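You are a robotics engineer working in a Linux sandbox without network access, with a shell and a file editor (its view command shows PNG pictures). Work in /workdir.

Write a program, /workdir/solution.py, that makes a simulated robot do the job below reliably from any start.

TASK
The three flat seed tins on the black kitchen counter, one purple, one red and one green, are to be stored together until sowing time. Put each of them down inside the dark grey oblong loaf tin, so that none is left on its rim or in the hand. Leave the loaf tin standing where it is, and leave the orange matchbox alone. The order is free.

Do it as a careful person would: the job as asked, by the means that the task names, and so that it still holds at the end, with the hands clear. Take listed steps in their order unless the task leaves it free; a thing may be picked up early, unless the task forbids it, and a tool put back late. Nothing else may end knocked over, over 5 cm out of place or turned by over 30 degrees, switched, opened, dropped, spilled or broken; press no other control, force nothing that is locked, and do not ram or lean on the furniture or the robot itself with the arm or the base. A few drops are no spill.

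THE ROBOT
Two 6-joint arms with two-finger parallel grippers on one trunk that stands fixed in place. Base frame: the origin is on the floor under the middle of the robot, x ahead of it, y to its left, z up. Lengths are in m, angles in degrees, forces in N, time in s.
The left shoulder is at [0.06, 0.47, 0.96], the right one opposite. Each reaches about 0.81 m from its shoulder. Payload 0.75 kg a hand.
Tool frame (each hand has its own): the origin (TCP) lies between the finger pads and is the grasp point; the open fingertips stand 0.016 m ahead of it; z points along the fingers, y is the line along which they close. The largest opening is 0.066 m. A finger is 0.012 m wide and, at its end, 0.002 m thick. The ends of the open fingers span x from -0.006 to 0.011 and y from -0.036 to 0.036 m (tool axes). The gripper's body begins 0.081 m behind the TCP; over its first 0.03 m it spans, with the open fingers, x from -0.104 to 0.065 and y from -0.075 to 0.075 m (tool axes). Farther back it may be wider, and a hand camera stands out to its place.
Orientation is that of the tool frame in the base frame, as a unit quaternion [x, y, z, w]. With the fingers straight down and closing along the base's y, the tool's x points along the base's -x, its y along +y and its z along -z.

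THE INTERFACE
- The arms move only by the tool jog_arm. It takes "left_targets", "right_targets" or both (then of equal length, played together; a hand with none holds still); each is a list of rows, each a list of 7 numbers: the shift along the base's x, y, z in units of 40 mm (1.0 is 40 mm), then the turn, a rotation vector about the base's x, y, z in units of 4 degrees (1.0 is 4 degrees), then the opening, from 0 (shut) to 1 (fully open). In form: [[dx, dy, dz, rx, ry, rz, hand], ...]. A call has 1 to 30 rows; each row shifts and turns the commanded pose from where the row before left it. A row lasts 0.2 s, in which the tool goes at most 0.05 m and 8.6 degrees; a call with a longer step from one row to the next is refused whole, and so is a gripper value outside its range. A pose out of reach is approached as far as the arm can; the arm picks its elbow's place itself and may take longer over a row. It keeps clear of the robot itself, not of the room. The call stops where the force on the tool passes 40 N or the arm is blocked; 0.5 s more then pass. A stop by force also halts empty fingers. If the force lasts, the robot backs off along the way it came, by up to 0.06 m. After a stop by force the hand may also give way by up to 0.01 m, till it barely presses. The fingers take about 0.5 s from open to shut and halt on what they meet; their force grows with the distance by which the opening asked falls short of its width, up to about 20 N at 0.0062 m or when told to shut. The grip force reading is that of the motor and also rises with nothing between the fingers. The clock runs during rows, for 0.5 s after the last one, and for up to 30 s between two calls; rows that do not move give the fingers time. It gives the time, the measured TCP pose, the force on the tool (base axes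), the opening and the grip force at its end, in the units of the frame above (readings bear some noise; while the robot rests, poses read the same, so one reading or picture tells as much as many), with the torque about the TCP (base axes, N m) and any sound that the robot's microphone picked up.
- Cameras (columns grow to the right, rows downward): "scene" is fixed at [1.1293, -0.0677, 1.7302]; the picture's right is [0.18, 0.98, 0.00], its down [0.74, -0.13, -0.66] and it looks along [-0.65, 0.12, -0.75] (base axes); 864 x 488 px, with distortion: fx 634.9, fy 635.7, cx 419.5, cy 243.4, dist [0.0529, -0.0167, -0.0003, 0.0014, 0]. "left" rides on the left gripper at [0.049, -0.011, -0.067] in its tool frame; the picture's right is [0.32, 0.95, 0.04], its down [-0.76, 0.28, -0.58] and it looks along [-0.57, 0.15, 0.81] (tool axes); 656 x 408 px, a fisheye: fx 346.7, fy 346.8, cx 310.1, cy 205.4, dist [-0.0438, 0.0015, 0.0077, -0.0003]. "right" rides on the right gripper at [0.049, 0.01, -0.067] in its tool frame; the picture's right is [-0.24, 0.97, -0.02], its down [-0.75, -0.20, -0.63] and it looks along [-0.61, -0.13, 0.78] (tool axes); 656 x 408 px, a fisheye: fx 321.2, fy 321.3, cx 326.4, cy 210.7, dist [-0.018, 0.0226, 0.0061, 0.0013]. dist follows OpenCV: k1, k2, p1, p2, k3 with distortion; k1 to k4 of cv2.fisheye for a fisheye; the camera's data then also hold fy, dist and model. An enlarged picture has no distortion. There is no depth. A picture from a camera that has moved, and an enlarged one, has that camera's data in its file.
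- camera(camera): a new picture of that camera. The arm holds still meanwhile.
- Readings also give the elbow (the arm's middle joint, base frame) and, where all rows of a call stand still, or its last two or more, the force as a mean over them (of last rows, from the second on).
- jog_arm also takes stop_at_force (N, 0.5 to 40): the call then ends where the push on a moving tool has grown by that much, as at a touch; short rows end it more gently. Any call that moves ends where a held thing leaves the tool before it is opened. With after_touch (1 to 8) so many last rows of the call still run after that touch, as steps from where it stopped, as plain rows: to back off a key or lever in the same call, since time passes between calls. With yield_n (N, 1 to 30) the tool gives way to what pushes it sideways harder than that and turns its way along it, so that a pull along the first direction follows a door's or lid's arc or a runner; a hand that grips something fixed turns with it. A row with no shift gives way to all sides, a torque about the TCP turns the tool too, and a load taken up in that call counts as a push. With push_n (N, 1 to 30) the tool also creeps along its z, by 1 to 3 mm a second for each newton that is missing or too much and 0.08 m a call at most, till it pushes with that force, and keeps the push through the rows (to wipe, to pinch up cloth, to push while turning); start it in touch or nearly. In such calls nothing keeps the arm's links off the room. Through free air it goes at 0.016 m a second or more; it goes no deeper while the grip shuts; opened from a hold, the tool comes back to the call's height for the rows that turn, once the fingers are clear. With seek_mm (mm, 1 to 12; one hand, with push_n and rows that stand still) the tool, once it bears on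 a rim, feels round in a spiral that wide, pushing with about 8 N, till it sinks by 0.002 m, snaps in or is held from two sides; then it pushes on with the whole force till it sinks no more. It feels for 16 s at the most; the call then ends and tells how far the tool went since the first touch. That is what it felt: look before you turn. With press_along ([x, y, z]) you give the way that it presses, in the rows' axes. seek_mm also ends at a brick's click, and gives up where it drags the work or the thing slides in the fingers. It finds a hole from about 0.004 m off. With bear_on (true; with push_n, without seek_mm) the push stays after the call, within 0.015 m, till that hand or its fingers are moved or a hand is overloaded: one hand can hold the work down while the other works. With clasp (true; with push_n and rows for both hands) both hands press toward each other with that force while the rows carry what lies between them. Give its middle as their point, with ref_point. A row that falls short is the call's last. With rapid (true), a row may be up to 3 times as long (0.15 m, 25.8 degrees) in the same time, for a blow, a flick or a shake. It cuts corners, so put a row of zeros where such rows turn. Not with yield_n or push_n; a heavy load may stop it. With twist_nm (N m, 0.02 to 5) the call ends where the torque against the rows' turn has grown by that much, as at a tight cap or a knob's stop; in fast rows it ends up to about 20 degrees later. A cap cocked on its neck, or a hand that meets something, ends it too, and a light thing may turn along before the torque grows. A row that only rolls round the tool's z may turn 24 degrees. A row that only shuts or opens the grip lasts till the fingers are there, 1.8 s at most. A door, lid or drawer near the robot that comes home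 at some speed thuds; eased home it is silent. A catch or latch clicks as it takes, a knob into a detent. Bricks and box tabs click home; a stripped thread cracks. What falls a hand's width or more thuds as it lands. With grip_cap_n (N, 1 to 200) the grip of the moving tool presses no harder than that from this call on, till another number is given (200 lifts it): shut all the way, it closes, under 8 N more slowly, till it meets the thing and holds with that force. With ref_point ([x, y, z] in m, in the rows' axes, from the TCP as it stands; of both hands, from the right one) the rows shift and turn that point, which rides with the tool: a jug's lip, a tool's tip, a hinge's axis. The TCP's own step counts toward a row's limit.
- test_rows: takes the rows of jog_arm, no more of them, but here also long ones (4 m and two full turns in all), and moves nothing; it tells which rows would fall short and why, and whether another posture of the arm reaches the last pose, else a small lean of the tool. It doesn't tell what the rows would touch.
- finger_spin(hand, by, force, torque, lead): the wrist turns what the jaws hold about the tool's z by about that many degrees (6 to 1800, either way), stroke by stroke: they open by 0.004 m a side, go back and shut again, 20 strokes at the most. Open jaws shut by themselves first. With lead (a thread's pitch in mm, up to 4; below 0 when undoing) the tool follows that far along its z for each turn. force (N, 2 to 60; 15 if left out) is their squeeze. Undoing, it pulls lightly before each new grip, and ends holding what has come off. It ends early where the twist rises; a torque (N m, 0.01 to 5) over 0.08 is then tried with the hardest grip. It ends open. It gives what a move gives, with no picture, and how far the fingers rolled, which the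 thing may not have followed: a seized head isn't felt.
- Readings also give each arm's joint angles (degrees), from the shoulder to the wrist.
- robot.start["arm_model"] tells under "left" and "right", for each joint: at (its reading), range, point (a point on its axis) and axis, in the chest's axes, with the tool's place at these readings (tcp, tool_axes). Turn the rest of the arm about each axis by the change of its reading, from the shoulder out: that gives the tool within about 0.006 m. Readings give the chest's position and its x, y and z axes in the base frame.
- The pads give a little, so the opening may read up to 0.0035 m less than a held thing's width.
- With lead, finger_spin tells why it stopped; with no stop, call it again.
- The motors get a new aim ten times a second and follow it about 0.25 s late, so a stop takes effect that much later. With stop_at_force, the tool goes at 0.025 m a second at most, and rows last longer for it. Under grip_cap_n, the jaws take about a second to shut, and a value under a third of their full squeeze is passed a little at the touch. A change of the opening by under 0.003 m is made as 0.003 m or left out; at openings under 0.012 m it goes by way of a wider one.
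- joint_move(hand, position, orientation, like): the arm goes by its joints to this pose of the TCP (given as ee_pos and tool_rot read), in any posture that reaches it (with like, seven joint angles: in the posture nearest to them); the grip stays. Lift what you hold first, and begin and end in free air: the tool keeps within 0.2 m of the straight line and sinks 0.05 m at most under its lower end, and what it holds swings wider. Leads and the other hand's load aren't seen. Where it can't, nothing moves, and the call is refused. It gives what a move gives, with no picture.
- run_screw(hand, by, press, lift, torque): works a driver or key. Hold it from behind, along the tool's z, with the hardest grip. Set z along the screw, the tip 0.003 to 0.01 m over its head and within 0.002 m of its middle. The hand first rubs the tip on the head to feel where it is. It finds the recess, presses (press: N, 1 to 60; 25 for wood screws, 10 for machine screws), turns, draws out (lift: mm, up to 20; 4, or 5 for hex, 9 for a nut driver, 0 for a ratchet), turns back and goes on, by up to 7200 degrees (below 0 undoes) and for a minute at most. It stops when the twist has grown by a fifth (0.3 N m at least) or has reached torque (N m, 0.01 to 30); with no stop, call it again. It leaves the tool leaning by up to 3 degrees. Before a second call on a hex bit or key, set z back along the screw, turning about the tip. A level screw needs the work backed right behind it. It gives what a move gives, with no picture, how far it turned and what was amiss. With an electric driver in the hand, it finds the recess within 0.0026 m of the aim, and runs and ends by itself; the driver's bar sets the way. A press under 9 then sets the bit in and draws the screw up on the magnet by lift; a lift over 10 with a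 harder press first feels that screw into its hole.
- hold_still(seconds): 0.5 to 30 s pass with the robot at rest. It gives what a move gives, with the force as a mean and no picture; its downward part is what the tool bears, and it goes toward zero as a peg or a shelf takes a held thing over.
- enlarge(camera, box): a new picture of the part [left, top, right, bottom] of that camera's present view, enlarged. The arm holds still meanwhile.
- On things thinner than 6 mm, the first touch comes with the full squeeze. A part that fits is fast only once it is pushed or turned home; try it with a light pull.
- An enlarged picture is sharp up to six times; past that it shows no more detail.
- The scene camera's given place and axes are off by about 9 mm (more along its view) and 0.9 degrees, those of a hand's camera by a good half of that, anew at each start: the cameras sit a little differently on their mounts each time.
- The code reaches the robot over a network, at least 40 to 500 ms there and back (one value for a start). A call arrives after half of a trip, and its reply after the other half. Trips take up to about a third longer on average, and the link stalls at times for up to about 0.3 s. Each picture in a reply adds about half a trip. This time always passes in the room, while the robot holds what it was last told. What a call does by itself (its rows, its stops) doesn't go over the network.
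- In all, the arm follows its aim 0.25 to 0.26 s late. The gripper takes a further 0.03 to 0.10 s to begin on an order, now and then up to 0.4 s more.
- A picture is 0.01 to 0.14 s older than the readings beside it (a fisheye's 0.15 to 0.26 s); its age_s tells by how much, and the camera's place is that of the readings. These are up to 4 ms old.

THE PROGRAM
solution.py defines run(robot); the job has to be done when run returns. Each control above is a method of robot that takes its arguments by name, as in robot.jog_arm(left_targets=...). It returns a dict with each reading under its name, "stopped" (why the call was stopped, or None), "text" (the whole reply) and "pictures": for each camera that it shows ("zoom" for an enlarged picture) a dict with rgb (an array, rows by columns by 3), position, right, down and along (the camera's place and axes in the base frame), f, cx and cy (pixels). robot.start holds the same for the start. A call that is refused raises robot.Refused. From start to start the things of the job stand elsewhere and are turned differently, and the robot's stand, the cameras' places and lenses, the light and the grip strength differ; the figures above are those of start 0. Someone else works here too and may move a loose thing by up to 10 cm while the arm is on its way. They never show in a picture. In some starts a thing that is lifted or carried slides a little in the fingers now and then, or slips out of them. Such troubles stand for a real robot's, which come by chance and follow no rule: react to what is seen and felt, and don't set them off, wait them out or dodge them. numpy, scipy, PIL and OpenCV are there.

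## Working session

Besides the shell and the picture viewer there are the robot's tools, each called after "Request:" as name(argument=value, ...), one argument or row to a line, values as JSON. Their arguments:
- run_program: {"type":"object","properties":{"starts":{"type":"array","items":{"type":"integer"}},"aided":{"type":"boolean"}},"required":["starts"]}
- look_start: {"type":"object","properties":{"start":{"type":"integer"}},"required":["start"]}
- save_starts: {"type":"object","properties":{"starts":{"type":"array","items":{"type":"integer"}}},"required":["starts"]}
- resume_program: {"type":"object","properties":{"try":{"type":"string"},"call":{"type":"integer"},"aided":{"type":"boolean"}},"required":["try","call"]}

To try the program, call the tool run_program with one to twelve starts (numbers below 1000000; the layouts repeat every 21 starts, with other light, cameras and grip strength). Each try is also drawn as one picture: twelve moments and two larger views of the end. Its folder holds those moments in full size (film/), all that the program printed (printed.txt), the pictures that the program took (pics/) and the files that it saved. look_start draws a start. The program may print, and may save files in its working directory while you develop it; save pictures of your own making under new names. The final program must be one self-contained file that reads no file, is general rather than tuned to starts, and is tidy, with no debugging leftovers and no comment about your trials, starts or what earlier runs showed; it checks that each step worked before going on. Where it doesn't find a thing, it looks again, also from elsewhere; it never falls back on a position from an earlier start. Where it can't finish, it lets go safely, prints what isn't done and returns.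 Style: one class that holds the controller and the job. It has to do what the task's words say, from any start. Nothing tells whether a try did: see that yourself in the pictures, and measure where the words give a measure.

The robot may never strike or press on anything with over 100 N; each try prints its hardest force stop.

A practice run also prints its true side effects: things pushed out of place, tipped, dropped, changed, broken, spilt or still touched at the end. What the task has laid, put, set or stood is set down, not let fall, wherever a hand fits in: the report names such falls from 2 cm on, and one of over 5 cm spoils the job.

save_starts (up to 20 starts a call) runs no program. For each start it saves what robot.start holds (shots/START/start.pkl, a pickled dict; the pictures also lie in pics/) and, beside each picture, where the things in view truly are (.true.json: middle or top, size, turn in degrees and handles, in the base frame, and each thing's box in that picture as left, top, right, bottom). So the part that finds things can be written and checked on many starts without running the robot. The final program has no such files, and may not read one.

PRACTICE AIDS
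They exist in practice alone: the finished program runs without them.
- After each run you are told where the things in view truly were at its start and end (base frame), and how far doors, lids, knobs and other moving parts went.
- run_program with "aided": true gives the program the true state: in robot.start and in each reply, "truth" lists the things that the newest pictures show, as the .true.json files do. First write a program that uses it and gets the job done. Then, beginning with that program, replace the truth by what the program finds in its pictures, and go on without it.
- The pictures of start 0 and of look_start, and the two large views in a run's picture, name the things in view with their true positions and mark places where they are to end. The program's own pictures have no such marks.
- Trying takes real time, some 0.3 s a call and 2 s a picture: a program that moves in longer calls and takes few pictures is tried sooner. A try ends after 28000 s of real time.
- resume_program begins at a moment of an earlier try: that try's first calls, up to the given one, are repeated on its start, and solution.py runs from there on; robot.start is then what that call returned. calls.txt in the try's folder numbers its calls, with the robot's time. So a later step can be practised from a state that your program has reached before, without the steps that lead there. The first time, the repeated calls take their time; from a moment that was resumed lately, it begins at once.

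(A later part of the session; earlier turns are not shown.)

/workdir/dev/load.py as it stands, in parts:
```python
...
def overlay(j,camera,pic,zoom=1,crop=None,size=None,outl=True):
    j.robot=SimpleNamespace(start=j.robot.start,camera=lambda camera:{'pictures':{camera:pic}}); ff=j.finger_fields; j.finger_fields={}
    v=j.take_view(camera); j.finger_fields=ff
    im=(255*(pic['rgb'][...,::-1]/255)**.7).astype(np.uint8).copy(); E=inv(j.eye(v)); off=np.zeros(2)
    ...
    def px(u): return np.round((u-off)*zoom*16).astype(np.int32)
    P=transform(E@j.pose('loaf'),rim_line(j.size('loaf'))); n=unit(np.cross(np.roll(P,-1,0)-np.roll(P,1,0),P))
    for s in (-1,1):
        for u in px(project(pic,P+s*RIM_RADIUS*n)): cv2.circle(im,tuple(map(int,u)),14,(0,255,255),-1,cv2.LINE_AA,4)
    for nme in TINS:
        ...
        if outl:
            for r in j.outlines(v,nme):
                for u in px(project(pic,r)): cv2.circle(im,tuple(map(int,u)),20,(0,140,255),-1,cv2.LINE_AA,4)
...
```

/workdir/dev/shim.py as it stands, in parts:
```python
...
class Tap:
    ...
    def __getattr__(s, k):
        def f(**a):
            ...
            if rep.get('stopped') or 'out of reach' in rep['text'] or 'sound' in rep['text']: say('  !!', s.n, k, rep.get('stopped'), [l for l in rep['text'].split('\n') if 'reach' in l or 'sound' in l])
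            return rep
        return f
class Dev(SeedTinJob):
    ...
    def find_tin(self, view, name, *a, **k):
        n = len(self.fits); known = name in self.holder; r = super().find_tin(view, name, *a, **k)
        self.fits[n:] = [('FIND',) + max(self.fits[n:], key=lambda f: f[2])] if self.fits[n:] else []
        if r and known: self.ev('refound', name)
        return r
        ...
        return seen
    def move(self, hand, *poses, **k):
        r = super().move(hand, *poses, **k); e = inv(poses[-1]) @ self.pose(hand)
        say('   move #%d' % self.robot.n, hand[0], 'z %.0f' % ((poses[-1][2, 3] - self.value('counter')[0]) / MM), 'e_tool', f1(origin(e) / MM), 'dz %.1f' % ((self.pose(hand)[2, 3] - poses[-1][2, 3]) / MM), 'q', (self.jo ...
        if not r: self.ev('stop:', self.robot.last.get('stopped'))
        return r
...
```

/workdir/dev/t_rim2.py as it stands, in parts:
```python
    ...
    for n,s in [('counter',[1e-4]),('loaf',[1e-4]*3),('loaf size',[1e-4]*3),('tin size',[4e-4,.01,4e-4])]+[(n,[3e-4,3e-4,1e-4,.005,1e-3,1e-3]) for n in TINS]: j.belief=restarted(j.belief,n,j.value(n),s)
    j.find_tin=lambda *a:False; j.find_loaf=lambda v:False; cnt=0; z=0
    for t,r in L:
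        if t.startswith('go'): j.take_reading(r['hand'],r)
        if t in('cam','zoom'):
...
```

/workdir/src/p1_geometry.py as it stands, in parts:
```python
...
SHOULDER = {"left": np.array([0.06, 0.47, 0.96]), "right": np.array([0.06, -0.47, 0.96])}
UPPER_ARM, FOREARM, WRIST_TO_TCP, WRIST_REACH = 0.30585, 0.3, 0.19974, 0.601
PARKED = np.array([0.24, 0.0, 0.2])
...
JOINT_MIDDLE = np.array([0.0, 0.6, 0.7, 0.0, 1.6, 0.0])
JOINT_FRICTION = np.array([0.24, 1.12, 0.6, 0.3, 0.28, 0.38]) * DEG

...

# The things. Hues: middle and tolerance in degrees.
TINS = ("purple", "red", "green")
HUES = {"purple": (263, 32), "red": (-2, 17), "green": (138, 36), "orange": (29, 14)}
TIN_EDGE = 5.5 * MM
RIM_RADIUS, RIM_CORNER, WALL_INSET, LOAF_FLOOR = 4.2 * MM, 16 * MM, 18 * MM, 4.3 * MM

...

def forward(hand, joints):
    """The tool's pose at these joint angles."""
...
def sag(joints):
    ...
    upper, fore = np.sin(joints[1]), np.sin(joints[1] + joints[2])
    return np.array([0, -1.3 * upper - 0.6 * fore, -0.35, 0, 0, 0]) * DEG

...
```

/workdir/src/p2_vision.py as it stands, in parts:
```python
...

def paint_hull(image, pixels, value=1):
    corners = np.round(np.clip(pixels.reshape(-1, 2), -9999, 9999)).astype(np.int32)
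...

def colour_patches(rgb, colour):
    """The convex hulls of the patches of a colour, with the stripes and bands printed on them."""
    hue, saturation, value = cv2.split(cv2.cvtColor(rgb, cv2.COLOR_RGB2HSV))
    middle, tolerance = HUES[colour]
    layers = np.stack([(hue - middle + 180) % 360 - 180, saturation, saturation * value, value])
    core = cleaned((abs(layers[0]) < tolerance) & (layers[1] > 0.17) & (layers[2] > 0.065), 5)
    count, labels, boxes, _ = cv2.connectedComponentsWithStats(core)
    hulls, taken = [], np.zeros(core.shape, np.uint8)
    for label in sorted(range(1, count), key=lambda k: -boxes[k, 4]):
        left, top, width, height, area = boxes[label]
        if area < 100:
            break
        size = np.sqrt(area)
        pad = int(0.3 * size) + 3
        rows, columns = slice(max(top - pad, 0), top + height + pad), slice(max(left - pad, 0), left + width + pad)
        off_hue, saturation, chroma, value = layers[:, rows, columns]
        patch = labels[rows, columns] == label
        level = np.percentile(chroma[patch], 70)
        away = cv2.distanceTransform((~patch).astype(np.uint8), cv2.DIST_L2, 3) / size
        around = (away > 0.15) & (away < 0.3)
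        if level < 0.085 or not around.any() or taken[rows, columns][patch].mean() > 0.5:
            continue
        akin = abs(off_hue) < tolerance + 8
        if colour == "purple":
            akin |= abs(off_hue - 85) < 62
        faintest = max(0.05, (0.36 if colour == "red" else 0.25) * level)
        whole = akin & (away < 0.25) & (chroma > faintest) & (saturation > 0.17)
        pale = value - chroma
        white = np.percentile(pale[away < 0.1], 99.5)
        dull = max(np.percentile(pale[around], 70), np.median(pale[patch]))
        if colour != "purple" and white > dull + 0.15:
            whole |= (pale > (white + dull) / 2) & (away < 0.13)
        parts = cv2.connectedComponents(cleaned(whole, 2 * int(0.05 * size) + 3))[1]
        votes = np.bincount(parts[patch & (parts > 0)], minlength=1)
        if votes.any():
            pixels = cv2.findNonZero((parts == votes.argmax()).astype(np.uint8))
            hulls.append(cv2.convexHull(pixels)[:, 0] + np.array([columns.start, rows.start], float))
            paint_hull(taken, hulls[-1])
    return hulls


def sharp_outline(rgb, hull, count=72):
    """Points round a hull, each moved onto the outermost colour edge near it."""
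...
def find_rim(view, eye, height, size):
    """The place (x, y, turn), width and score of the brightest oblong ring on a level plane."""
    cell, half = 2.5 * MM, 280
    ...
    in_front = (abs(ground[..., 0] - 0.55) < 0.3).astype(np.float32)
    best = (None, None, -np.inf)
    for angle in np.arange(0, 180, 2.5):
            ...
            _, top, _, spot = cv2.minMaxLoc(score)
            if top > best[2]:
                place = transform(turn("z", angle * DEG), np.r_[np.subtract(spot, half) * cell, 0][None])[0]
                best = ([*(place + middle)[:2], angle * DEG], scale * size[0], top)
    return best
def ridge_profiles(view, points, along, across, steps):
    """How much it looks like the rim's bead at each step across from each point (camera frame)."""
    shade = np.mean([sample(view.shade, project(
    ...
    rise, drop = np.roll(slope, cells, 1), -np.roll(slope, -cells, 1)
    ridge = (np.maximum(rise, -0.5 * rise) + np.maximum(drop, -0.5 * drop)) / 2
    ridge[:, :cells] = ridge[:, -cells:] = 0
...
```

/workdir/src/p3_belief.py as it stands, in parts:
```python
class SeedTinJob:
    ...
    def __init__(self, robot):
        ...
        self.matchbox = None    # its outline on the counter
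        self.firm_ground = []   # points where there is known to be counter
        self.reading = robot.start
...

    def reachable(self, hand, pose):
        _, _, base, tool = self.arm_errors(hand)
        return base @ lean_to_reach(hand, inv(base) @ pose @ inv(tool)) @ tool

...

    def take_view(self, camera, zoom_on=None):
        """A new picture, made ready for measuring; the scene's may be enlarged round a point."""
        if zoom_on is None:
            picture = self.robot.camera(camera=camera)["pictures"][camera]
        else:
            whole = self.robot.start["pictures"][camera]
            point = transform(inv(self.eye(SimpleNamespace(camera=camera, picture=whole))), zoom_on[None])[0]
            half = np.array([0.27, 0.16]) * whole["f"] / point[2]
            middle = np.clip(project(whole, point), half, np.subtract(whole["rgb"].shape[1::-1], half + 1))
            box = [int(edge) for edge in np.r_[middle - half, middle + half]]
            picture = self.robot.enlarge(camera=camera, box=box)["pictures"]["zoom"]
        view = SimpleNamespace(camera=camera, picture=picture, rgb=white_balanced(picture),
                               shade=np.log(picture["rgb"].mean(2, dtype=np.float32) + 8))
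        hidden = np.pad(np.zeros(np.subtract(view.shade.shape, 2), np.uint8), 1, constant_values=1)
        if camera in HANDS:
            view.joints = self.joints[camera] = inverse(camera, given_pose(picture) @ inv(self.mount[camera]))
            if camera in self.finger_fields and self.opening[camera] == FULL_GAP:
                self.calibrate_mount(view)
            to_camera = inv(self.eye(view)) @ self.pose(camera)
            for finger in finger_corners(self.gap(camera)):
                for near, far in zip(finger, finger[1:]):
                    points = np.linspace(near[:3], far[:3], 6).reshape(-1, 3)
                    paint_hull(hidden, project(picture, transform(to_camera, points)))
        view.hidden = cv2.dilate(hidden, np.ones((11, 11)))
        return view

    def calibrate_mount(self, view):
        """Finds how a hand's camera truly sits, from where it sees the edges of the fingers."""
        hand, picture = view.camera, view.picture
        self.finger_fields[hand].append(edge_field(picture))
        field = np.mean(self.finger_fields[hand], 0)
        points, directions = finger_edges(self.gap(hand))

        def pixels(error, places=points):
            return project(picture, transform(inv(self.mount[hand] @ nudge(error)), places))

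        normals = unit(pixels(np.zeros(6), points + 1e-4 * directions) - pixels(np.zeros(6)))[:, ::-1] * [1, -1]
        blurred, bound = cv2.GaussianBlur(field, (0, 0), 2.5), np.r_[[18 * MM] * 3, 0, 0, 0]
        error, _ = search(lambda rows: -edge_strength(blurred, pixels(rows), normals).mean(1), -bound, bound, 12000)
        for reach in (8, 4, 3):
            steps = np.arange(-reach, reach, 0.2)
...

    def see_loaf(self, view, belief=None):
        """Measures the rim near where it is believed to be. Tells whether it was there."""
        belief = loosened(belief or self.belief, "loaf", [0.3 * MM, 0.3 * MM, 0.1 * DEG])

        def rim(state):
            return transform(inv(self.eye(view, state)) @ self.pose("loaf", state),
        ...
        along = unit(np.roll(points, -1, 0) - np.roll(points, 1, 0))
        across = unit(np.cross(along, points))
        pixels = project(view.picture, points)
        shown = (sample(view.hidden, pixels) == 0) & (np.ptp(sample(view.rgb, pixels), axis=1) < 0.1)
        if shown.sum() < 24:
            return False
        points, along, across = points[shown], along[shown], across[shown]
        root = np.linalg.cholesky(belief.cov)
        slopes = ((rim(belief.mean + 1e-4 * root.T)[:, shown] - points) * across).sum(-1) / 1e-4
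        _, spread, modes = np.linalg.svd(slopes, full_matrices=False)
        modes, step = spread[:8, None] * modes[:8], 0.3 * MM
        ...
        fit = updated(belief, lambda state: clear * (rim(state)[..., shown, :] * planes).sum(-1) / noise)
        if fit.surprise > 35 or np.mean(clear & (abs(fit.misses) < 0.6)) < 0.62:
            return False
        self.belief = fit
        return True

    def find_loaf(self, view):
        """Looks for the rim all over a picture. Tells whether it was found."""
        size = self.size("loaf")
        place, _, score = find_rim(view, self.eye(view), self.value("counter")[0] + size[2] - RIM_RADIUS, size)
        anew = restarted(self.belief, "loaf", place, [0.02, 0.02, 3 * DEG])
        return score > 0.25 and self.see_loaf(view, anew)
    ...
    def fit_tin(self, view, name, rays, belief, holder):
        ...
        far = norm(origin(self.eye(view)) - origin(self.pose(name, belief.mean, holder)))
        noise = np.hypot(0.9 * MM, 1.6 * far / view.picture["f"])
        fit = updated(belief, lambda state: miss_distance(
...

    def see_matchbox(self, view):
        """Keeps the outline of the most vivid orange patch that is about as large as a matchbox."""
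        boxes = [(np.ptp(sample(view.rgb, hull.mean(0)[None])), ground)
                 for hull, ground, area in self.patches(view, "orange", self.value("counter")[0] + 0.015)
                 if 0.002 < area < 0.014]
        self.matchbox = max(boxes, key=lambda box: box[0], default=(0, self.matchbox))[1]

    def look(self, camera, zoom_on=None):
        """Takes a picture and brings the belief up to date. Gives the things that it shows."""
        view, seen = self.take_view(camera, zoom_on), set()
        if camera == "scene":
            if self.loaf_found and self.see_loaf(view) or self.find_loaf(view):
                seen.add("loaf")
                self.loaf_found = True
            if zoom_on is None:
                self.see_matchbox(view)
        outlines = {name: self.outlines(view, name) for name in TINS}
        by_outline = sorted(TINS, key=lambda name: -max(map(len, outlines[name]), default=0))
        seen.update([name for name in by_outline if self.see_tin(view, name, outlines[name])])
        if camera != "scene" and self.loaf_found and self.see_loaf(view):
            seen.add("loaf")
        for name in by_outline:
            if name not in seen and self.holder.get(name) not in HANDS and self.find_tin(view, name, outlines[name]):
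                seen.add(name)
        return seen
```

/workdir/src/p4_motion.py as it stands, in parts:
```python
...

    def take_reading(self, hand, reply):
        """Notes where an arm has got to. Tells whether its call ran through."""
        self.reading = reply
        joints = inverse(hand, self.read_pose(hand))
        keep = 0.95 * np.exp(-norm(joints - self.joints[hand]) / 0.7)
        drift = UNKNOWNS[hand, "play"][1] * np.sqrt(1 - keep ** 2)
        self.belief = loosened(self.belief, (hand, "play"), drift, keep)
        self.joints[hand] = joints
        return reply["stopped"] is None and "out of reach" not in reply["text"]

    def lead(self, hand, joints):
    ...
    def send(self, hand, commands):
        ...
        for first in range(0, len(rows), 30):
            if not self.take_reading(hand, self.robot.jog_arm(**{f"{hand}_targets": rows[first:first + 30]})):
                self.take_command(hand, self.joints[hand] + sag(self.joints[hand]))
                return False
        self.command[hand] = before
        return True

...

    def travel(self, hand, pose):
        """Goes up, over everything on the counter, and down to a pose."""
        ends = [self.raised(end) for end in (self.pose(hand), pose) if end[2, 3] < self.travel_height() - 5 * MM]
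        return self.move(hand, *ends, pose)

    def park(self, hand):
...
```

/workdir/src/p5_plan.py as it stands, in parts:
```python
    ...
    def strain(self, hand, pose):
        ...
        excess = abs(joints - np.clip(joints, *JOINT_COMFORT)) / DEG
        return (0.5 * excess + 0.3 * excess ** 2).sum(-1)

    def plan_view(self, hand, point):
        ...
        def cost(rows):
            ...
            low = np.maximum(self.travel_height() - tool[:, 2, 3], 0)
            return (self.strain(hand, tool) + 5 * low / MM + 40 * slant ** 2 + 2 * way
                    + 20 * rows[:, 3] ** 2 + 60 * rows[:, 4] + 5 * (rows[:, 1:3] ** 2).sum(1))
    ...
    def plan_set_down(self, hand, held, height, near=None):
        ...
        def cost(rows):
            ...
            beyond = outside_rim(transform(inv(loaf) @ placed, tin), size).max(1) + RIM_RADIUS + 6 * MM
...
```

View /workdir/pics/a.png

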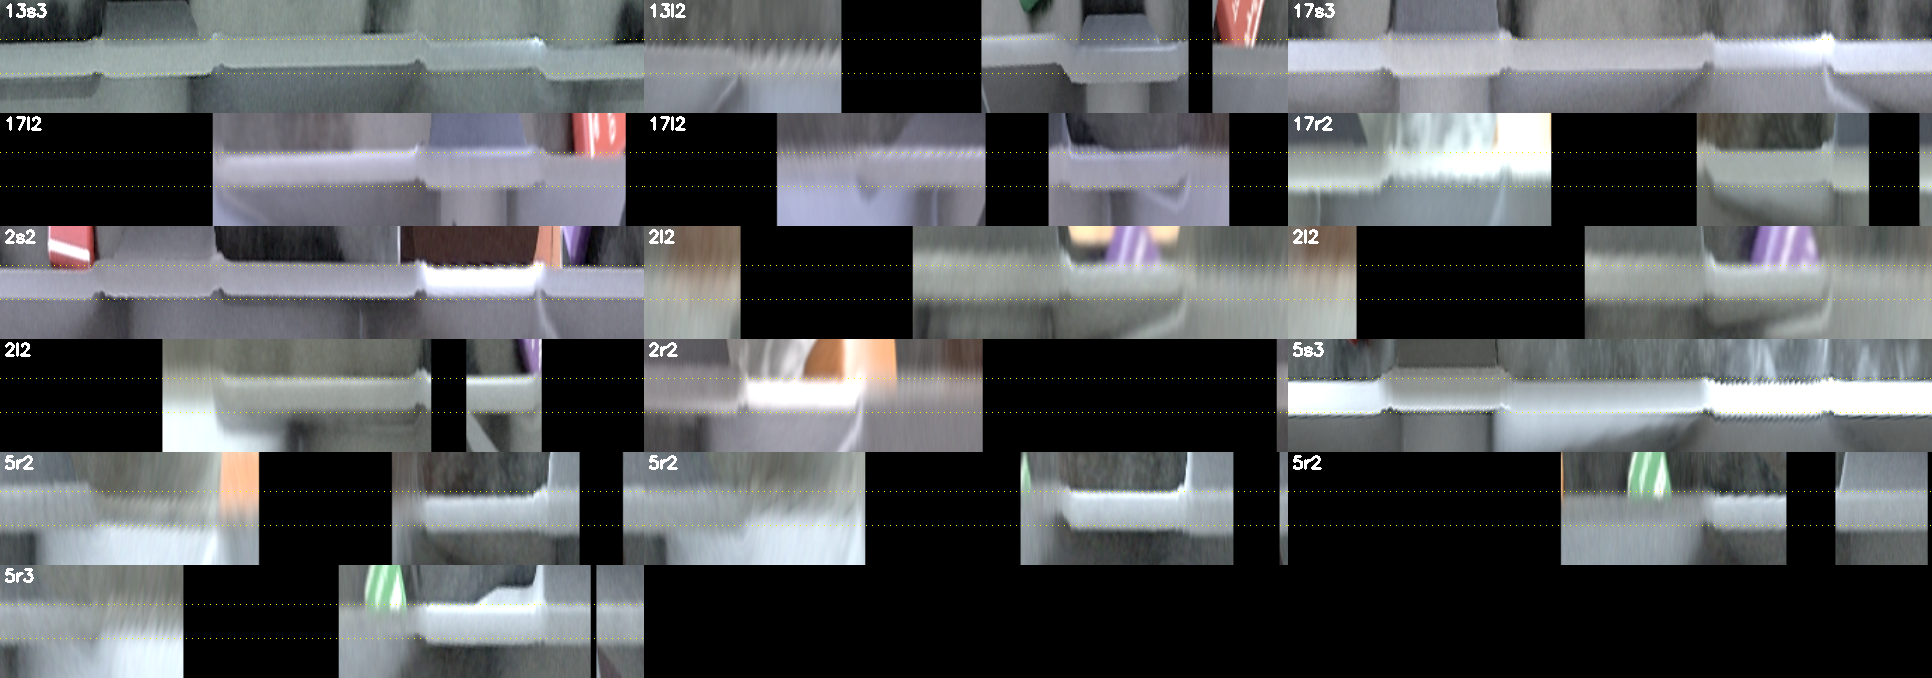

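```bash
cd /workdir && sed -i 's/RIM_RADIUS/RIM_HALF/g' src/p*.py dev/load.py && python3 - <<'E'
exec(open('/workdir/dev/ed.py').read())
rep("= 4.2 * MM, 16 * MM, 18 * MM, 4.3 * MM","= 4 * MM, 13.5 * MM, 18 * MM, 4.3 * MM")
rep("+ size[..., None, 2:] - RIM_HALF], -1)","+ size[..., None, 2:]], -1)")
rep("UPPER_ARM, FOREARM, WRIST_TO_TCP, WRIST_REACH = 0.30585, 0.3, 0.19974, 0.601","UPPER_ARM, FOREARM, WRIST_TO_TCP = 0.30585, 0.3, 0.19974\nEASY_REACH, FULL_REACH = 0.572, 0.601")
rep("[0.24, 1.12, 0.6, 0.3, 0.28, 0.38]","[0.16, 1.05, 0.45, 0.2, 0.17, 0.18]")
rep("-1.3 * upper - 0.6 * fore, -0.35, 0, 0, 0]","-1.3 * upper - 0.6 * fore, -0.45, 0, 0, 0]")
fn('lean_to_reach','''
def lean_to_reach(hand, tool, reach):
    """The pose leant about its TCP just so far that the wrist is within reach of the shoulder."""
    out, along = origin(tool) - SHOULDER[hand], tool[..., :3, 2]
    far = norm(out, axis=-1, keepdims=True)
    allowed = (far ** 2 + WRIST_TO_TCP ** 2 - reach ** 2) / (2 * far * WRIST_TO_TCP)
    present = (along * out).sum(-1, keepdims=True) / far
    excess = np.maximum(np.arccos(np.clip(present, -1, 1)) - np.arccos(np.clip(allowed, -1, 1)), 0)
    lean = Rotation.from_rotvec(unit(np.cross(along, out)) * excess).as_matrix()
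    return make_pose(lean @ tool[..., :3, :3], origin(tool))
''')
rep('''def forward(hand, joints):''','''def tin_surface(size):
    """Points on a tin's rounded edges, enough to draw its outline."""
    core = lattice(TIN_EDGE - size / 2, size / 2 - TIN_EDGE, (4, 5, 2))
    return (core[:, None] + TIN_EDGE * unit(lattice([-1] * 3, [1] * 3, (3, 3, 3)))).reshape(-1, 3)


def forward(hand, joints):''')
fn('paint_hull','''
def hull_of(pixels):
    return cv2.convexHull(np.clip(pixels.reshape(-1, 2), -9999, 9999).astype(np.float32))[:, 0].astype(float)


def paint_hull(image, pixels, value=1):
    cv2.fillConvexPoly(image, np.round(hull_of(pixels)).astype(np.int32), value)
''')
fn('colour_patches','''
def colour_patches(rgb, colour):
    """How much of a colour each pixel has, and the convex hulls of its patches with their stripes."""
    hue, saturation, value = cv2.split(cv2.cvtColor(rgb, cv2.COLOR_RGB2HSV))

    def within(name, more=0):
        return abs((hue - HUES[name][0] + 180) % 360 - 180) < HUES[name][1] + more

    akin = within(colour, 8)
    if colour == "purple":
        akin |= within("band") & ~(within("red", -4) & (saturation > 0.42))
    tint, paleness = saturation * value * akin, (1 - saturation) * value
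    core = cleaned(within(colour) & (saturation > 0.17) & (tint > 0.065), 5)
    count, labels, boxes, _ = cv2.connectedComponentsWithStats(core)
    hulls, taken = [], np.zeros(core.shape, np.uint8)
    for label in sorted(range(1, count), key=lambda k: -boxes[k, 4]):
        left, top, width, height, area = boxes[label]
        if area < 100:
            break
        size = np.sqrt(area)
        pad = int(0.3 * size) + 3
        part = slice(max(top - pad, 0), top + height + pad), slice(max(left - pad, 0), left + width + pad)
        patch, pale = labels[part] == label, paleness[part]
        level = np.percentile(tint[part][patch], 70)
        away = cv2.distanceTransform((~patch).astype(np.uint8), cv2.DIST_L2, 3) / size
        around = (away > 0.15) & (away < 0.3)
        if level < 0.085 or not around.any() or taken[part][patch].mean() > 0.5:
            continue
        faintest = max(0.045, (0.33 if colour == "red" else 0.22) * level)
        whole = (away < 0.25) & (tint[part] > faintest) & (saturation[part] > 0.17)
        white = np.percentile(pale[away < 0.1], 99.5)
        dull = max(np.percentile(pale[around], 70), np.median(pale[patch]))
        if colour != "purple" and white > dull + 0.15:
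            whole |= (pale > (white + dull) / 2) & (away < 0.13)
        pieces = cv2.connectedComponents(cleaned(whole, 2 * int(0.05 * size) + 3))[1]
        votes = np.bincount(pieces[patch & (pieces > 0)], minlength=1)
        if votes.any():
            hulls.append(hull_of(np.argwhere(pieces == votes.argmax())[:, ::-1] + [part[1].start, part[0].start]))
            paint_hull(taken, hulls[-1])
    return tint, hulls
''')
rep('''"green": (138, 36), "orange": (29, 14)}''','''"green": (138, 36), "orange": (29, 14), "band": (348, 62)}''')
rep("# The things. Hues: middle and tolerance in degrees.","# The things. Hues: middle and tolerance in degrees; the band is the brown one on the purple tin.")
fn('sharp_outline','''
def sharp_outline(rgb, tint, hull, spacing):
    """Points round a hull, each moved onto the outermost edge near it that has the tint behind it."""
    ring = np.r_[hull, hull[:1]]
    arc = np.r_[0, np.cumsum(norm(np.diff(ring, axis=0), axis=1))]
    at = np.linspace(0, arc[-1], int(np.clip(arc[-1] / spacing, 8, 90)), endpoint=False)
    pixels = np.c_[np.interp(at, arc, ring[:, 0]), np.interp(at, arc, ring[:, 1])]
    along = unit(np.roll(pixels, -1, 0) - np.roll(pixels, 1, 0))
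    outward = along[:, ::-1] * [1, -1]
    reach = 3.5 + 0.5 * spacing
    steps = np.arange(-reach, reach, 0.25)
    lines = np.stack([(pixels + k * along)[:, None] + steps[:, None] * outward[:, None] for k in range(-2, 3)])
    change = ndimage.gaussian_filter1d(sample(rgb, lines).mean(0), 2, axis=1, order=1) * 4
    fading = ndimage.gaussian_filter1d(sample(tint, lines).mean(0), 2, axis=1, order=1) * -4
    contrast = 0.5 * norm(change, axis=2)
    edge = fading + np.where(change.sum(2) < 0, contrast, np.minimum(contrast, 1.5 * fading))
    behind = sample(tint, pixels[:, None] - np.linspace(0, 3 * spacing, 12)[:, None] * outward[:, None]).max(1)
    peaks = (edge > np.roll(edge, 1, 1)) & (edge >= np.roll(edge, -1, 1)) & (behind[:, None] > 0.05)
    peaks &= edge > np.maximum(0.3 * edge.max(1, keepdims=True), 0.04 * np.percentile(behind, 70))
    peaks[:, :2] = peaks[:, -2:] = False
    return (pixels + steps[::-1][peaks[:, ::-1].argmax(1), None] * outward)[peaks.any(1)]
''')
rep("the rim's bead at each","the rim's bright flange at each")
rep("cells = int(round(RIM_HALF / step))","cells = int(0.95 * RIM_HALF / step)")
rep("(np.maximum(rise, -0.5 * rise) + np.maximum(drop, -0.5 * drop))","(np.maximum(rise, -0.3 * rise) + np.maximum(drop, -0.3 * drop))")
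fn('reachable','''
    def reachable(self, hand, pose, reach=FULL_REACH):
        _, _, base, tool = self.arm_errors(hand)
        return base @ lean_to_reach(hand, inv(base) @ pose @ inv(tool), reach) @ tool
''')
fn('take_view','''
    def take_view(self, camera, zoom_on=None):
        """A new picture, made ready for measuring; the scene's may be enlarged round a point."""
        if zoom_on is None:
            picture = self.robot.camera(camera=camera)["pictures"][camera]
        else:
            whole = self.robot.start["pictures"][camera]
            point = transform(inv(self.eye(SimpleNamespace(camera=camera, picture=whole))), zoom_on[None])[0]
            last = np.subtract(whole["rgb"].shape[1::-1], 1)
            half = np.minimum(np.array([0.3, 0.17]) * whole["f"] / point[2], last / 2)
            middle = np.clip(project(whole, point), half, last - half)
            box = [int(edge) for edge in np.r_[middle - half, middle + half]]
            picture = self.robot.enlarge(camera=camera, box=box)["pictures"]["zoom"]
        view = SimpleNamespace(camera=camera, picture=picture, rgb=white_balanced(picture),
                               shade=np.log(picture["rgb"].mean(2, dtype=np.float32) + 8),
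                               coarse=camera == "scene" and zoom_on is None)
        view.colours = {name: colour_patches(view.rgb, name) for name in TINS + ("orange",)}
        if camera in HANDS:
            view.joints = self.joints[camera] = inverse(camera, given_pose(picture) @ inv(self.mount[camera]))
            if camera in self.finger_fields and self.opening[camera] == FULL_GAP:
                self.calibrate_mount(view)
        return view

    def pixels(self, view, pose, points):
        return project(view.picture, transform(inv(self.eye(view)) @ pose, points))

    def hidden(self, view, thing):
        """A mask of the picture's border and of whatever may be in front of a thing."""
        mask = np.pad(np.zeros(np.subtract(view.shade.shape, 2), np.uint8), 1, constant_values=1)
        for hand in HANDS if view.camera == "scene" else [view.camera]:
            for finger in finger_corners(self.gap(hand))[..., :3, :]:
                for near, far in zip(finger, finger[1:]):
                    paint_hull(mask, self.pixels(view, self.pose(hand), np.linspace(near, far, 6)))
            if view.camera == "scene":
                body = lattice([-0.07, -0.06, -0.25], [0.04, 0.06, -0.07], (2, 2, 2))
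                paint_hull(mask, self.pixels(view, self.pose(hand), body))
        top = self.pose(thing)[2, 3] + (self.size("loaf")[2] if thing == "loaf" else 5 * MM)
        for name in self.holder:
            if self.pose(name)[2, 3] > top:
                paint_hull(mask, self.pixels(view, self.pose(name), tin_surface(self.size("tin"))))
        if thing != "loaf" and self.holder.get(thing) not in HANDS:
            rim = rim_line(self.size("loaf") + np.array([[2.4], [-2.4]]) * [RIM_HALF, RIM_HALF, 0])
            cv2.fillPoly(mask, np.round(self.pixels(view, self.pose("loaf"), rim)).astype(np.int32), 1)
        return cv2.dilate(mask, np.ones((7, 7) if view.coarse else (11, 11)))
''')
rep('''        across = unit(np.cross(along, points))
        pixels = project(view.picture, points)
        shown = (sample(view.hidden, pixels) == 0) & (np.ptp(sample(view.rgb, pixels), axis=1) < 0.1)
        if shown.sum() < 24:
            return False
        points, along, across = points[shown], along[shown], across[shown]
        root = np.linalg.cholesky(belief.cov)
        slopes = ((rim(belief.mean + 1e-4 * root.T)[:, shown] - points) * across).sum(-1) / 1e-4
''','''        across, sideways = unit(np.cross(along, self.eye(view)[2, :3])), unit(np.cross(along, points))
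        facing, pixels = (across * sideways).sum(1), project(view.picture, points)
        shown = (sample(self.hidden(view, "loaf"), pixels) == 0) & (abs(facing) > 0.35)
        shown &= np.ptp(sample(view.rgb, pixels), axis=1) < 0.12
        if shown.sum() < 24:
            return SimpleNamespace(support=0.0)
        root = np.linalg.cholesky(belief.cov)
        slopes = ((rim(belief.mean + 1e-4 * root.T) - points) * sideways).sum(-1)[:, shown] / facing[shown] / 1e-4
        points, along, across = points[shown], along[shown], across[shown]
''')
rep('''    def see_loaf(self, view, belief=None):
        """Measures the rim near where it is believed to be. Tells whether it was there."""
        belief = loosened(belief or self.belief, "loaf", [0.3 * MM, 0.3 * MM, 0.1 * DEG])

''','''    def fit_rim(self, view, belief):
        """The belief with the rim fitted to the picture, and the share of the rim that supports it."""

''')
rep('''        if fit.surprise > 35 or np.mean(clear & (abs(fit.misses) < 0.6)) < 0.62:
            return False
        self.belief = fit
        return True
''','''        fit.support = np.mean(clear & (abs(fit.misses) < 0.7)) * (fit.surprise < 35)
        return fit
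''')
fn('find_loaf','''
    def see_loaf(self, view):
        """Measures the loaf tin; the scene camera also looks for it elsewhere. Tells whether it was seen."""
        fit = SimpleNamespace(support=0.0)
        if self.loaf_found:
            fit = self.fit_rim(view, loosened(self.belief, "loaf", [0.3 * MM, 0.3 * MM, 0.1 * DEG]))
        if (view.camera == "scene" or not self.loaf_found) and fit.support < 0.9:
            size = self.size("loaf")
            place = find_rim(view, self.eye(view), self.value("counter")[0] + size[2], size)
            place[2] += np.pi * np.round((self.value("loaf")[2] - place[2]) / np.pi)
            anew = self.fit_rim(view, restarted(self.belief, "loaf", place, [0.02, 0.02, 3 * DEG]))
            if anew.support > fit.support + 0.08:
                fit = anew
        if fit.support < 0.62:
            return False
        self.belief, self.loaf_found = fit, True
        return True
''')
rep('"""The place (x, y, turn), width and score of the brightest','"""The place (x, y, turn) of the brightest')
rep("best = (None, None, -np.inf)","best, best_score = None, -np.inf")
rep('''            if top > best[2]:''','''            if top > best_score:''')
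rep("best = ([*(place + middle)[:2], angle * DEG], scale * size[0], top)","best, best_score = np.r_[(place + middle)[:2], angle * DEG], top")
fn('patches','''
    def patches(self, view, colour):
        """The patches of a colour round the loaf tin, with their outlines and areas if on the counter."""
        found = []
        for hull in view.colours[colour][1]:
            ground = on_level(self.eye(view), rays_of(view.picture, hull), self.pose("counter")[2, 3])
            middle, area = ground.mean(0), cv2.contourArea(ground[:, :2].astype(np.float32))
            if norm(middle - origin(self.pose("loaf"))) < 0.55 and middle[0] > 0.2 and 0.0003 < area < 0.03:
                found.append(SimpleNamespace(hull=hull, ground=ground, middle=middle, area=area))
        return found
''')
fn('outlines','''
    def outline(self, view, name, hull, middle):
        """The rays to those parts of a tin's outline that lie near a hull and that nothing hides."""
        spacing = 3.4 * MM * view.picture["f"] / norm(middle - origin(self.eye(view)))
        pixels = sharp_outline(view.rgb, view.colours[name][0], hull, spacing)
        if len(pixels):
            pixels = pixels[sample(self.hidden(view, name if name in self.holder else "counter"), pixels) == 0]
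        return rays_of(view.picture, pixels)

    def outlines(self, view, name):
        """The outlines of the largest patches that may be this tin."""
        if self.holder.get(name) in HANDS:
            return [self.outline(view, name, hull, origin(self.pose(name))) for hull in view.colours[name][1][:2]]
        return [self.outline(view, name, patch.hull, patch.middle) for patch in self.patches(view, name)[:4]]
''')
rep("np.hypot(0.9 * MM, 1.6 * far","np.hypot(0.7 * MM, 1.6 * far")
fn('see_tin','''
    def see_tin(self, view, name):
        """Measures a tin near where it is believed to be. Tells whether it was there."""
        holder, pose = self.holder[name], self.pose(name)
        expected = hull_of(self.pixels(view, pose, tin_surface(self.size("tin"))))
        outlines = self.outlines(view, name) + [self.outline(view, name, expected, origin(pose))]
        drifts = [[0.2, 0.2, 0, 0.3, 0, 0]] + {"loaf": [[6, 6, 4, 8, 8, 8]], view.camera: [[7, 1, 7, 4, 20, 4]]}.get(holder, [])
        for drift in drifts:
            belief = loosened(self.belief, name, np.multiply(drift, [MM] * 3 + [DEG] * 3))
            fits = [self.fit_tin(view, name, rays, belief, holder) for rays in outlines if len(rays) >= 20]
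            fits = [fit for fit in fits if fit.agreement > 0.65 and fit.surprise < 25]
            if fits:
                self.belief = max(fits, key=lambda fit: fit.agreement * len(fit.misses))
                return True
        return False
''')
fn('find_tin','''
    def find_tin(self, view, name):
        """Takes a tin to be where an outline shows it: flat on the counter or, failing that, anyhow."""
        flat = [(0, 0, 0, [0.1, 0.1, 0.1 * MM, 1, 0.1 * DEG, 0.1 * DEG])]
        anyhow = [(rise, tip, roll, [0.1, 0.1, 0.03, 1, 0.3, 0.3])
                  for rise, tip, roll in ((0.03, 0, 0), (0.02, 0, np.pi / 2), (0.03, 1.5, 0))]
        tries = [(flat, 45 if name in self.holder else 30, 0.6 if view.coarse else 0.75)]
        outlines = self.outlines(view, name)
        for ways, fewest, needed in tries if view.coarse else tries + [(anyhow, 40, 0.85)]:
            fits = []
            for rays in (rays for rays in outlines if len(rays) >= fewest):
                for rise, tip, roll, deviation in ways:
                    spot = on_level(self.eye(view), rays.mean(0)[None], self.pose("counter")[2, 3] + rise)[0]
                    for yaw in np.arange(4) * np.pi / 4:
                        anew = restarted(self.belief, name, [*spot[:2], rise, yaw, tip, roll], deviation)
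                        fits.append(self.fit_tin(view, name, rays, anew, "counter"))
            fits = [fit for fit in fits if fit.agreement - 0.004 * fit.surprise > needed]
            if fits:
                self.belief = max(fits, key=lambda fit: fit.agreement * len(fit.misses) - 0.3 * fit.surprise)
                if len(self.belief.misses) < 55:
                    self.belief = loosened(self.belief, name, [8 * MM, 8 * MM, 0, 15 * DEG, 0, 0])
                self.holder[name] = "counter"
                if self.is_inside(name):
                    self.hand_over(name, "loaf", self.pose(name), 5 * MM, 8 * DEG)
                elif ways is flat:
                    self.firm_ground.extend(transform(self.pose(name), tin_points(self.size("tin"))))
                return True
        return False
''')
fn('see_matchbox','''
    def see_matchbox(self, view):
        """Keeps the outline of the most vivid orange patch that is about as large as a matchbox."""
        boxes = [patch for patch in self.patches(view, "orange") if 0.002 < patch.area < 0.014]
        if boxes:
            self.matchbox = max(boxes, key=lambda box: np.ptp(sample(view.rgb, box.hull.mean(0)[None]))).ground
''')
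fn('look','''
    def look(self, camera, zoom_on=None):
        """Takes a picture and brings the belief up to date. Gives the things that it shows."""
        view, seen = self.take_view(camera, zoom_on), set()
        if camera == "scene" and self.see_loaf(view):
            seen.add("loaf")
        nearest_first = sorted(self.holder, key=lambda name: norm(origin(self.pose(name)) - origin(self.eye(view))))
        seen.update([name for name in nearest_first if self.see_tin(view, name)])
        if camera != "scene" and self.see_loaf(view):
            seen.add("loaf")
        loose = [name for name in TINS if name not in seen and self.holder.get(name) not in HANDS]
        seen.update([name for name in loose if self.find_tin(view, name)])
        if view.coarse:
            self.see_matchbox(view)
            self.glimpses = {name: [patch.middle for patch in self.patches(view, name) if patch.area < 0.009]
                             for name in TINS}
        return seen
''')
rep('''        self.firm_ground = []''','''        self.glimpses = {}      # where the scene camera last showed each tin's colour
        self.lost_at = {}       # where each tin was when it was lost from sight
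        self.firm_ground = []''')
# ---- motion
fn('take_reading','''
    def take_reading(self, hand, reply):
        """Notes where an arm has got to."""
        self.reading = reply
        joints = inverse(hand, self.read_pose(hand))
        keep = 0.95 * np.exp(-norm(joints - self.joints[hand]) / 0.7)
        drift = UNKNOWNS[hand, "play"][1] * np.sqrt(1 - keep ** 2)
        self.belief = loosened(self.belief, (hand, "play"), drift, keep)
        self.joints[hand] = joints
''')
rep('''            if not self.take_reading(hand, self.robot.jog_arm(**{f"{hand}_targets": rows[first:first + 30]})):
                self.take_command(hand, self.joints[hand] + sag(self.joints[hand]))
                return False
''','''            self.take_reading(hand, self.robot.jog_arm(**{f"{hand}_targets": rows[first:first + 30]}))
            if self.reading["stopped"] or "out of reach" in self.reading["text"]:
                self.take_command(hand, self.joints[hand] + sag(self.joints[hand]))
                return False
''')
fn('move','''
    def trace(self, hand, poses, pace):
        """Takes the tool through poses on straight lines, pace metres a row. Tells whether it ran through."""
        path = [self.joints[hand]]
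        for pose in poses:
            start, goal = origin(self.tool_at(hand, path[-1])), self.joints_for(hand, self.reachable(hand, pose))
            if abs(goal[5] - path[-1][5]) > 340 * DEG:
                goal[5] = path[-1][5]
            count = 2 + int(max(norm(origin(pose) - start) / pace, abs(goal - path[-1]).max() / (6 * DEG)))
            shares = (1 - np.cos(np.linspace(0, np.pi, count + 1)[1:, None])) / 2
            sweep = path[-1] + shares * (goal - path[-1])
            line = make_pose(self.tool_at(hand, sweep)[:, :3, :3], start + shares * (origin(pose) - start))
            change = self.joints_for(hand, self.reachable(hand, line)) - sweep
            path += list(sweep + (change + np.pi) % (2 * np.pi) - np.pi)
        commands = []
        for index, joints in enumerate(path):
            ahead = path[min(index + 2, len(path) - 1)] - joints
            self.heading[hand] = np.where(abs(ahead) > 0.08 * DEG, np.sign(ahead), self.heading[hand])
            commands.append(joints + self.lead(hand, joints))
        if not self.send(hand, np.clip(commands, *JOINT_STOPS)):
            return False
        unexpected = self.command[hand] - self.joints[hand] - self.lead(hand, self.joints[hand])
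        unexpected = np.clip(unexpected, -0.6 * DEG, 0.6 * DEG)
        self.extra_sag[hand] = np.clip(self.extra_sag[hand] + 0.4 * unexpected, -DEG, DEG)
        self.friction[hand] = np.clip(self.friction[hand] + 0.12 * unexpected * self.heading[hand],
                                      0.5 * JOINT_FRICTION, 1.8 * JOINT_FRICTION)
        return True

    def move(self, hand, pose, pace=0.025):
        """Moves to a pose. Joint friction alone can stop a stretched arm by force, so it goes on
        for as long as it gains ground and keeps its load. Tells whether it got there."""
        for _ in range(12):
            before = self.joints[hand]
            if self.trace(hand, [pose], pace):
                return True
            if abs(self.joints[hand] - before).max() < 0.4 * DEG or self.opening[hand] == 0 and not self.holds(hand):
                break
        return False
''')
fn('raised','''
    def raised(self, hand, pose, by=None):
        """A pose lifted (to the travelling height, if not told), leaning rather than stretching the arm."""
        by = max(self.travel_height() - pose[2, 3], 0) if by is None else by
        reach = (UPPER_ARM + FOREARM) * np.cos(max(self.joints_for(hand, pose)[2], 0) / 2)
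        return self.reachable(hand, shift(by * UP) @ pose, np.clip(reach, EASY_REACH, FULL_REACH))

    def lift(self, hand):
        pose = self.pose(hand)
        return pose[2, 3] > self.travel_height() - 8 * MM or self.move(hand, self.raised(hand, pose), 0.012)
''')
fn('travel','''
    def travel(self, hand, pose):
        """Goes up and over everything on the counter to above a pose. Tells whether it got there."""
        return self.lift(hand) and self.move(hand, self.raised(hand, pose))
''')
rep("[-WALL_INSET, -RIM_HALF, -RIM_HALF / 2], [LOAF_FLOOR, size[2] - RIM_HALF, size[2]]","[-WALL_INSET, -RIM_HALF], [LOAF_FLOOR, size[2]]")
rep('''        return (0.5 * excess + 0.3 * excess ** 2).sum(-1)''','''        stretch = np.clip(1 - joints[..., 2] / (45 * DEG), 0, 0.6)
        return (0.5 * excess + 0.3 * excess ** 2).sum(-1) + 4 * stretch''')
rep("5 * pile + 2 * pile ** 2","2 * pile + 4.5 * pile ** 2")
rep("return (self.strain(hand, tool) + 5 * low","return (3 * self.strain(hand, tool) + 5 * low")
E
cat > src/p6_job.py <<'E'
    # ------------------------------------------------------------ the steps of the job

    def is_near(self, hand, pose, tolerance):
        """Whether the TCP is within so many mm of a pose: level across the jaws, along them, and in height."""
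        error, closing = origin(self.pose(hand)) - origin(pose), unit(pose[:3, 1] * [1, 1, 0])
        return np.all(abs(np.array([np.cross(closing, UP), closing, UP]) @ error) < np.multiply(tolerance, MM))

    def settle(self, hand, pose, tolerance, pace, tries=3):
        """Moves to a pose and makes up for what the soft joints fall short. Tells whether nothing stopped it."""
        for _ in range(tries):
            if not self.move(hand, pose, pace):
                return False
            if self.is_near(hand, pose, tolerance):
                break
        return True

    def has_moved(self, thing, before):
        now = self.pose(thing)
        return norm(origin(now) - origin(before)) > 12 * MM or norm(turn_between(before, now)) > 8 * DEG

    def holds(self, hand):
        return self.opening[hand] == 0 and self.gap(hand) > self.size("tin")[2] - 7 * MM

    def forget(self, name):
        self.lost_at[name] = origin(self.pose(name))
        del self.holder[name]

    def hand_for(self, point):
        loaf = origin(self.pose("loaf"))
        return min(HANDS, key=lambda hand: 2 * norm(point - SHOULDER[hand]) + norm(loaf - SHOULDER[hand]))

    def inspect(self, hand, point):
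        """Looks down on a point with a hand's camera, the other arm out of the way. Gives the things seen."""
        self.park(HANDS[hand == "left"])
        self.lift(hand)
        self.opening[hand] = FULL_GAP
        self.travel(hand, self.plan_view(hand, point))
        return self.look(hand)

    def approach(self, hand, name, local, height, stages):
        """Steers the tool by pictures to a pose in a tin's frame, in stages of (rise, tolerance).
        Tells whether it got there with the tin still in its place."""
        planned = self.pose(name)

        def goal(rise):
            tool = self.pose(name) @ local
            closing = unit(tool[:3, 1] * [1, 1, 0])
            back = closing * (closing @ tool[:3, 2]) - tool[:3, 2]
            tool = shift(rise * back / back[2] * [1, 1, 0]) @ tool
            clear = self.overlap(height, tool, self.gripper(hand, self.opening[hand]), 3) if rise > 0.04 else 0
            return self.raised(hand, tool, max(clear, rise))

        if not self.travel(hand, goal(stages[0][0])):
            return False
        for rise, tolerance in stages:
            for _ in range(3):
                if not self.settle(hand, goal(rise), 0.75 * np.array(tolerance), 0.005 + 0.15 * rise, 3 if rise else 1):
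                    return False
                if name not in self.look(hand) or self.has_moved(name, planned):
                    return False
                if self.is_near(hand, goal(rise), tolerance):
                    break
                if not self.is_near(hand, goal(rise), 9 + rise / MM):
                    return False
        return True

    def pick_up(self, hand, name, grip, height):
        """Grips a tin and lifts it. Tells whether it is in the hand."""
        width = self.grip_width(self.pose(name))
        self.opening[hand] = min(width + 0.02, FULL_GAP)
        stages = ((0.06, (15, 8, 15)), (0.023, (5, 2, 4)), (0, (6, 4, 2.5)))
        if not self.approach(hand, name, grip.local, height, stages):
            return False
        self.set_fingers(hand, 0.0)
        if abs(self.gap(hand) - width) > 7 * MM:
            return False
        held = inv(self.pose(hand)) @ self.pose(name)
        between = held[:3, abs(held[1, :3]).argmax()]
        squared = nudge(np.r_[0, 0, 0, np.cross(between, [0, np.sign(between[1]), 0])]) @ held
        self.hand_over(name, hand, self.pose(hand) @ make_pose(squared[:3, :3], origin(held) * [1, 0, 1]),
                       1.2 * MM, 2.5 * DEG)
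        return self.lift(hand) and self.holds(hand)

    def set_down(self, hand, name):
        """Lowers the held tin into the loaf tin, looking at both on the way, and lets go.
        Tells whether it got that far."""
        plan, rises = None, []
        for _ in range(14):
            loaf, held = self.pose("loaf"), inv(self.pose(hand)) @ self.pose(name)
            self.look(hand)
            if rises or not plan:
                if "loaf" not in self.look("scene", origin(loaf) + 0.05 * UP):
                    self.look("scene")
            if plan and (self.has_moved("loaf", loaf) or self.has_moved(name, self.pose(hand) @ held)):
                plan = None
            afresh = plan is None
            plan = self.plan_set_down(hand, inv(self.pose(hand)) @ self.pose(name), self.terrain(), plan)
            if afresh:
                rises, arrived = [0.05, 0.015], self.travel(hand, plan.pose)
            elif rises:
                arrived = self.settle(hand, self.raised(hand, plan.pose, rises.pop(0)), (2.5, 2.5, 6), 0.01)
            else:
                self.settle(hand, plan.pose, (4, 4, 2), 0.004, 2)
                return self.release(hand, name)
            if not self.holds(hand):
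                return False
            if not arrived:
                plan = None
        return False

    def release(self, hand, name):
        """Opens the fingers just enough to leave the tin. Tells whether they still had it."""
        if not self.holds(hand):
            return False
        self.set_fingers(hand, self.gap(hand) + 7 * MM)
        self.hand_over(name, "loaf", self.pose(name), 5 * MM, 8 * DEG)
        self.belief = loosened(self.belief, "loaf", [2 * MM, 2 * MM, 1 * DEG])
        return True

    def slide(self, hand, name, slide, height):
        """Presses both fingertips lightly on a tin's lid and slides it along a planned path."""
        self.opening[hand] = SLIDING_GAP
        if self.approach(hand, name, slide.path[0], height, ((0.05, (15, 15, 15)), (0.012, (4, 4, 4)))):
            path = [shift(-6 * MM * UP) @ self.pose(name) @ local for local in slide.path]
            self.trace(hand, path + [self.raised(hand, path[-1], 0.03)], 0.006)

    def store(self, name):
        """One attempt at getting a tin into the loaf tin, or at least to a better place."""
        hand = self.hand_for(origin(self.pose(name)))
        if name not in self.inspect(hand, origin(self.pose(name))):
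            return self.forget(name)
        if self.is_inside(name):
            return
        height = self.terrain(without=name)
        onward = self.set_down_costs(hand, height)
        grip = self.plan_grip(hand, name, height, onward)
        slide = self.plan_slide(hand, name, height, onward) if grip.cost > 16 else None
        if slide and slide.cost < grip.cost:
            self.slide(hand, name, slide, height)
        elif self.pick_up(hand, name, grip, height) and self.set_down(hand, name):
            if name not in self.inspect(hand, origin(self.pose(name))):
                self.forget(name)
        elif self.opening[hand] == 0:
            self.set_fingers(hand, self.gap(hand) + 8 * MM)
            self.forget(name)
        self.lift(hand)

    def search_for(self, name):
        """Looks for a tin from the scene camera with the arms away, then from above wherever it may be."""
        for hand in HANDS:
            self.park(hand)
        if name in self.look("scene"):
            return
        round_loaf = [(0, -0.05), (0, 0.05), (0.14, -0.08), (0.14, 0.08), (-0.14, -0.08), (-0.14, 0.08), (0, -0.2), (0, 0.2)]
        spots = [self.lost_at[name]] if name in self.lost_at else []
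        spots += self.glimpses[name][:2] + list(transform(self.pose("loaf"), np.pad(round_loaf, ((0, 0), (0, 1)))))
        for spot in spots:
            spot = np.r_[spot[:2], self.pose("counter")[2, 3]]
            if name in self.inspect(self.hand_for(spot), spot):
                return

    def run(self):
        for hand in HANDS:
            self.take_command(hand, inverse(hand, shift(SHOULDER[hand] + PARKED) @ turn("y", np.pi)))
            self.parked.add(hand)
        attempts = dict.fromkeys(TINS, 0)
        for _ in range(10):
            self.look("scene")
            waiting = [name for name in TINS if not self.is_inside(name)]
            if not waiting:
                break
            loaf = origin(self.pose("loaf"))
            name = min(waiting, key=lambda name: attempts[name] // 3 + (name in self.holder and norm(loaf - SHOULDER[self.hand_for(origin(self.pose(name)))])))
            attempts[name] += 1
            if name in self.holder:
                self.store(name)
            else:
                self.search_for(name)
        for hand in HANDS:
            self.park(hand)
        print({name: bool(self.is_inside(name)) for name in TINS})


def run(robot):
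    SeedTinJob(robot).run()
E
python3 - <<'E'
exec(open('/workdir/dev/ed.py').read())
rep('''        row, total = search(cost, -bound, bound) if near is None else search(
            cost, near - [0.01, 0.015, 0.15, 0.12, 0.12], near + [0.01, 0.015, 0.15, 0.12, 0.12], 1200)
''','''        if near is None:
            row, total = search(cost, -bound, bound)
        else:
            bound = np.array([0.008, 0.01, 0.1, 0.1, 0.1])
            row, total = search(lambda rows: cost(rows) + 2 * norm((rows - near.row) / bound, axis=1),
                                near.row - bound, near.row + bound, 1200)
''')
rep('''    def find_loaf(self, view):
        r = super().find_loaf(view); self.fits.append(('FINDLOAF', r))
        if r and self.loaf_found: self.ev('refound loaf')
        return r
''','''    def fit_rim(self, *a):
        r = super().fit_rim(*a); self.fits.append(('L', len(getattr(r, 'misses', [])), round(float(r.support), 2), round(float(getattr(r, 'surprise', 0))))); return r
    def see_loaf(self, view):
        b = self.pose('loaf'); k = self.loaf_found; r = super().see_loaf(view)
        if k and self.has_moved('loaf', b): self.ev('loaf moved', round(norm(origin(b) - origin(self.pose('loaf'))) / MM))
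        return r
    def search_for(self, name): self.ev('SEARCH', name); return super().search_for(name)
''')
rep('''    def move(self, hand, *poses, **k):
        r = super().move(hand, *poses, **k);''','''    def trace(self, hand, poses, *a):
        r = super().trace(hand, poses, *a);''')
rep("self.ev('stop:', self.robot.last.get('stopped'))","self.ev('stop(%s)' % self.robot.why)")
rep("            return rep\n","            if rep.get('stopped') or 'out of reach' in rep['text']: s.why = 'force' if 'force' in str(rep.get('stopped')) else str(rep.get('stopped'))[:90]\n            return rep\n")
rep("""n = len(self.fits); known = name in self.holder; r""","""n = len(self.fits); known = name in self.holder; b = known and self.pose(name); r""")
rep("self.ev('refound', name)","self.ev('refound', name, round(norm(origin(b) - origin(self.pose(name))) / MM), '@%d' % len(self.looks))")
s=open('/workdir/dev/load.py').read()
s=s.replace("n=unit(np.cross(np.roll(P,-1,0)-np.roll(P,1,0),P))","n=unit(np.cross(np.roll(P,-1,0)-np.roll(P,1,0),E[:3,2]))")
open('/workdir/dev/load.py','w').write(s)
E
./build.sh; export OMP_NUM_THREADS=1; (python3 dev/t_first.py 0 50 > /tmp/a.txt 2>&1 & python3 dev/t_first.py 50 100 > /tmp/b.txt 2>&1; wait; cat /tmp/a.txt /tmp/b.txt | tr -s ' ' | tail -30)
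```

```text
2 {'purple'} [0.7 0.9 3.5 1.4] mb True 1.9
5 {'purple'} [7.7 0.1 4.3 0.7] mb True 1.9
17 set() [4. 4.5 4.6 1.4 3.7 2.7] mb True 1.8
24 set() [5.9 1.9 4.4 0.3 2.2 6.7] mb True 1.8
65 {'purple'} [1.2 0.7 4.7 0.9] mb True 1.8
96 {'red'} [4.6 0.8 1.4 0.1] mb True 1.6
```

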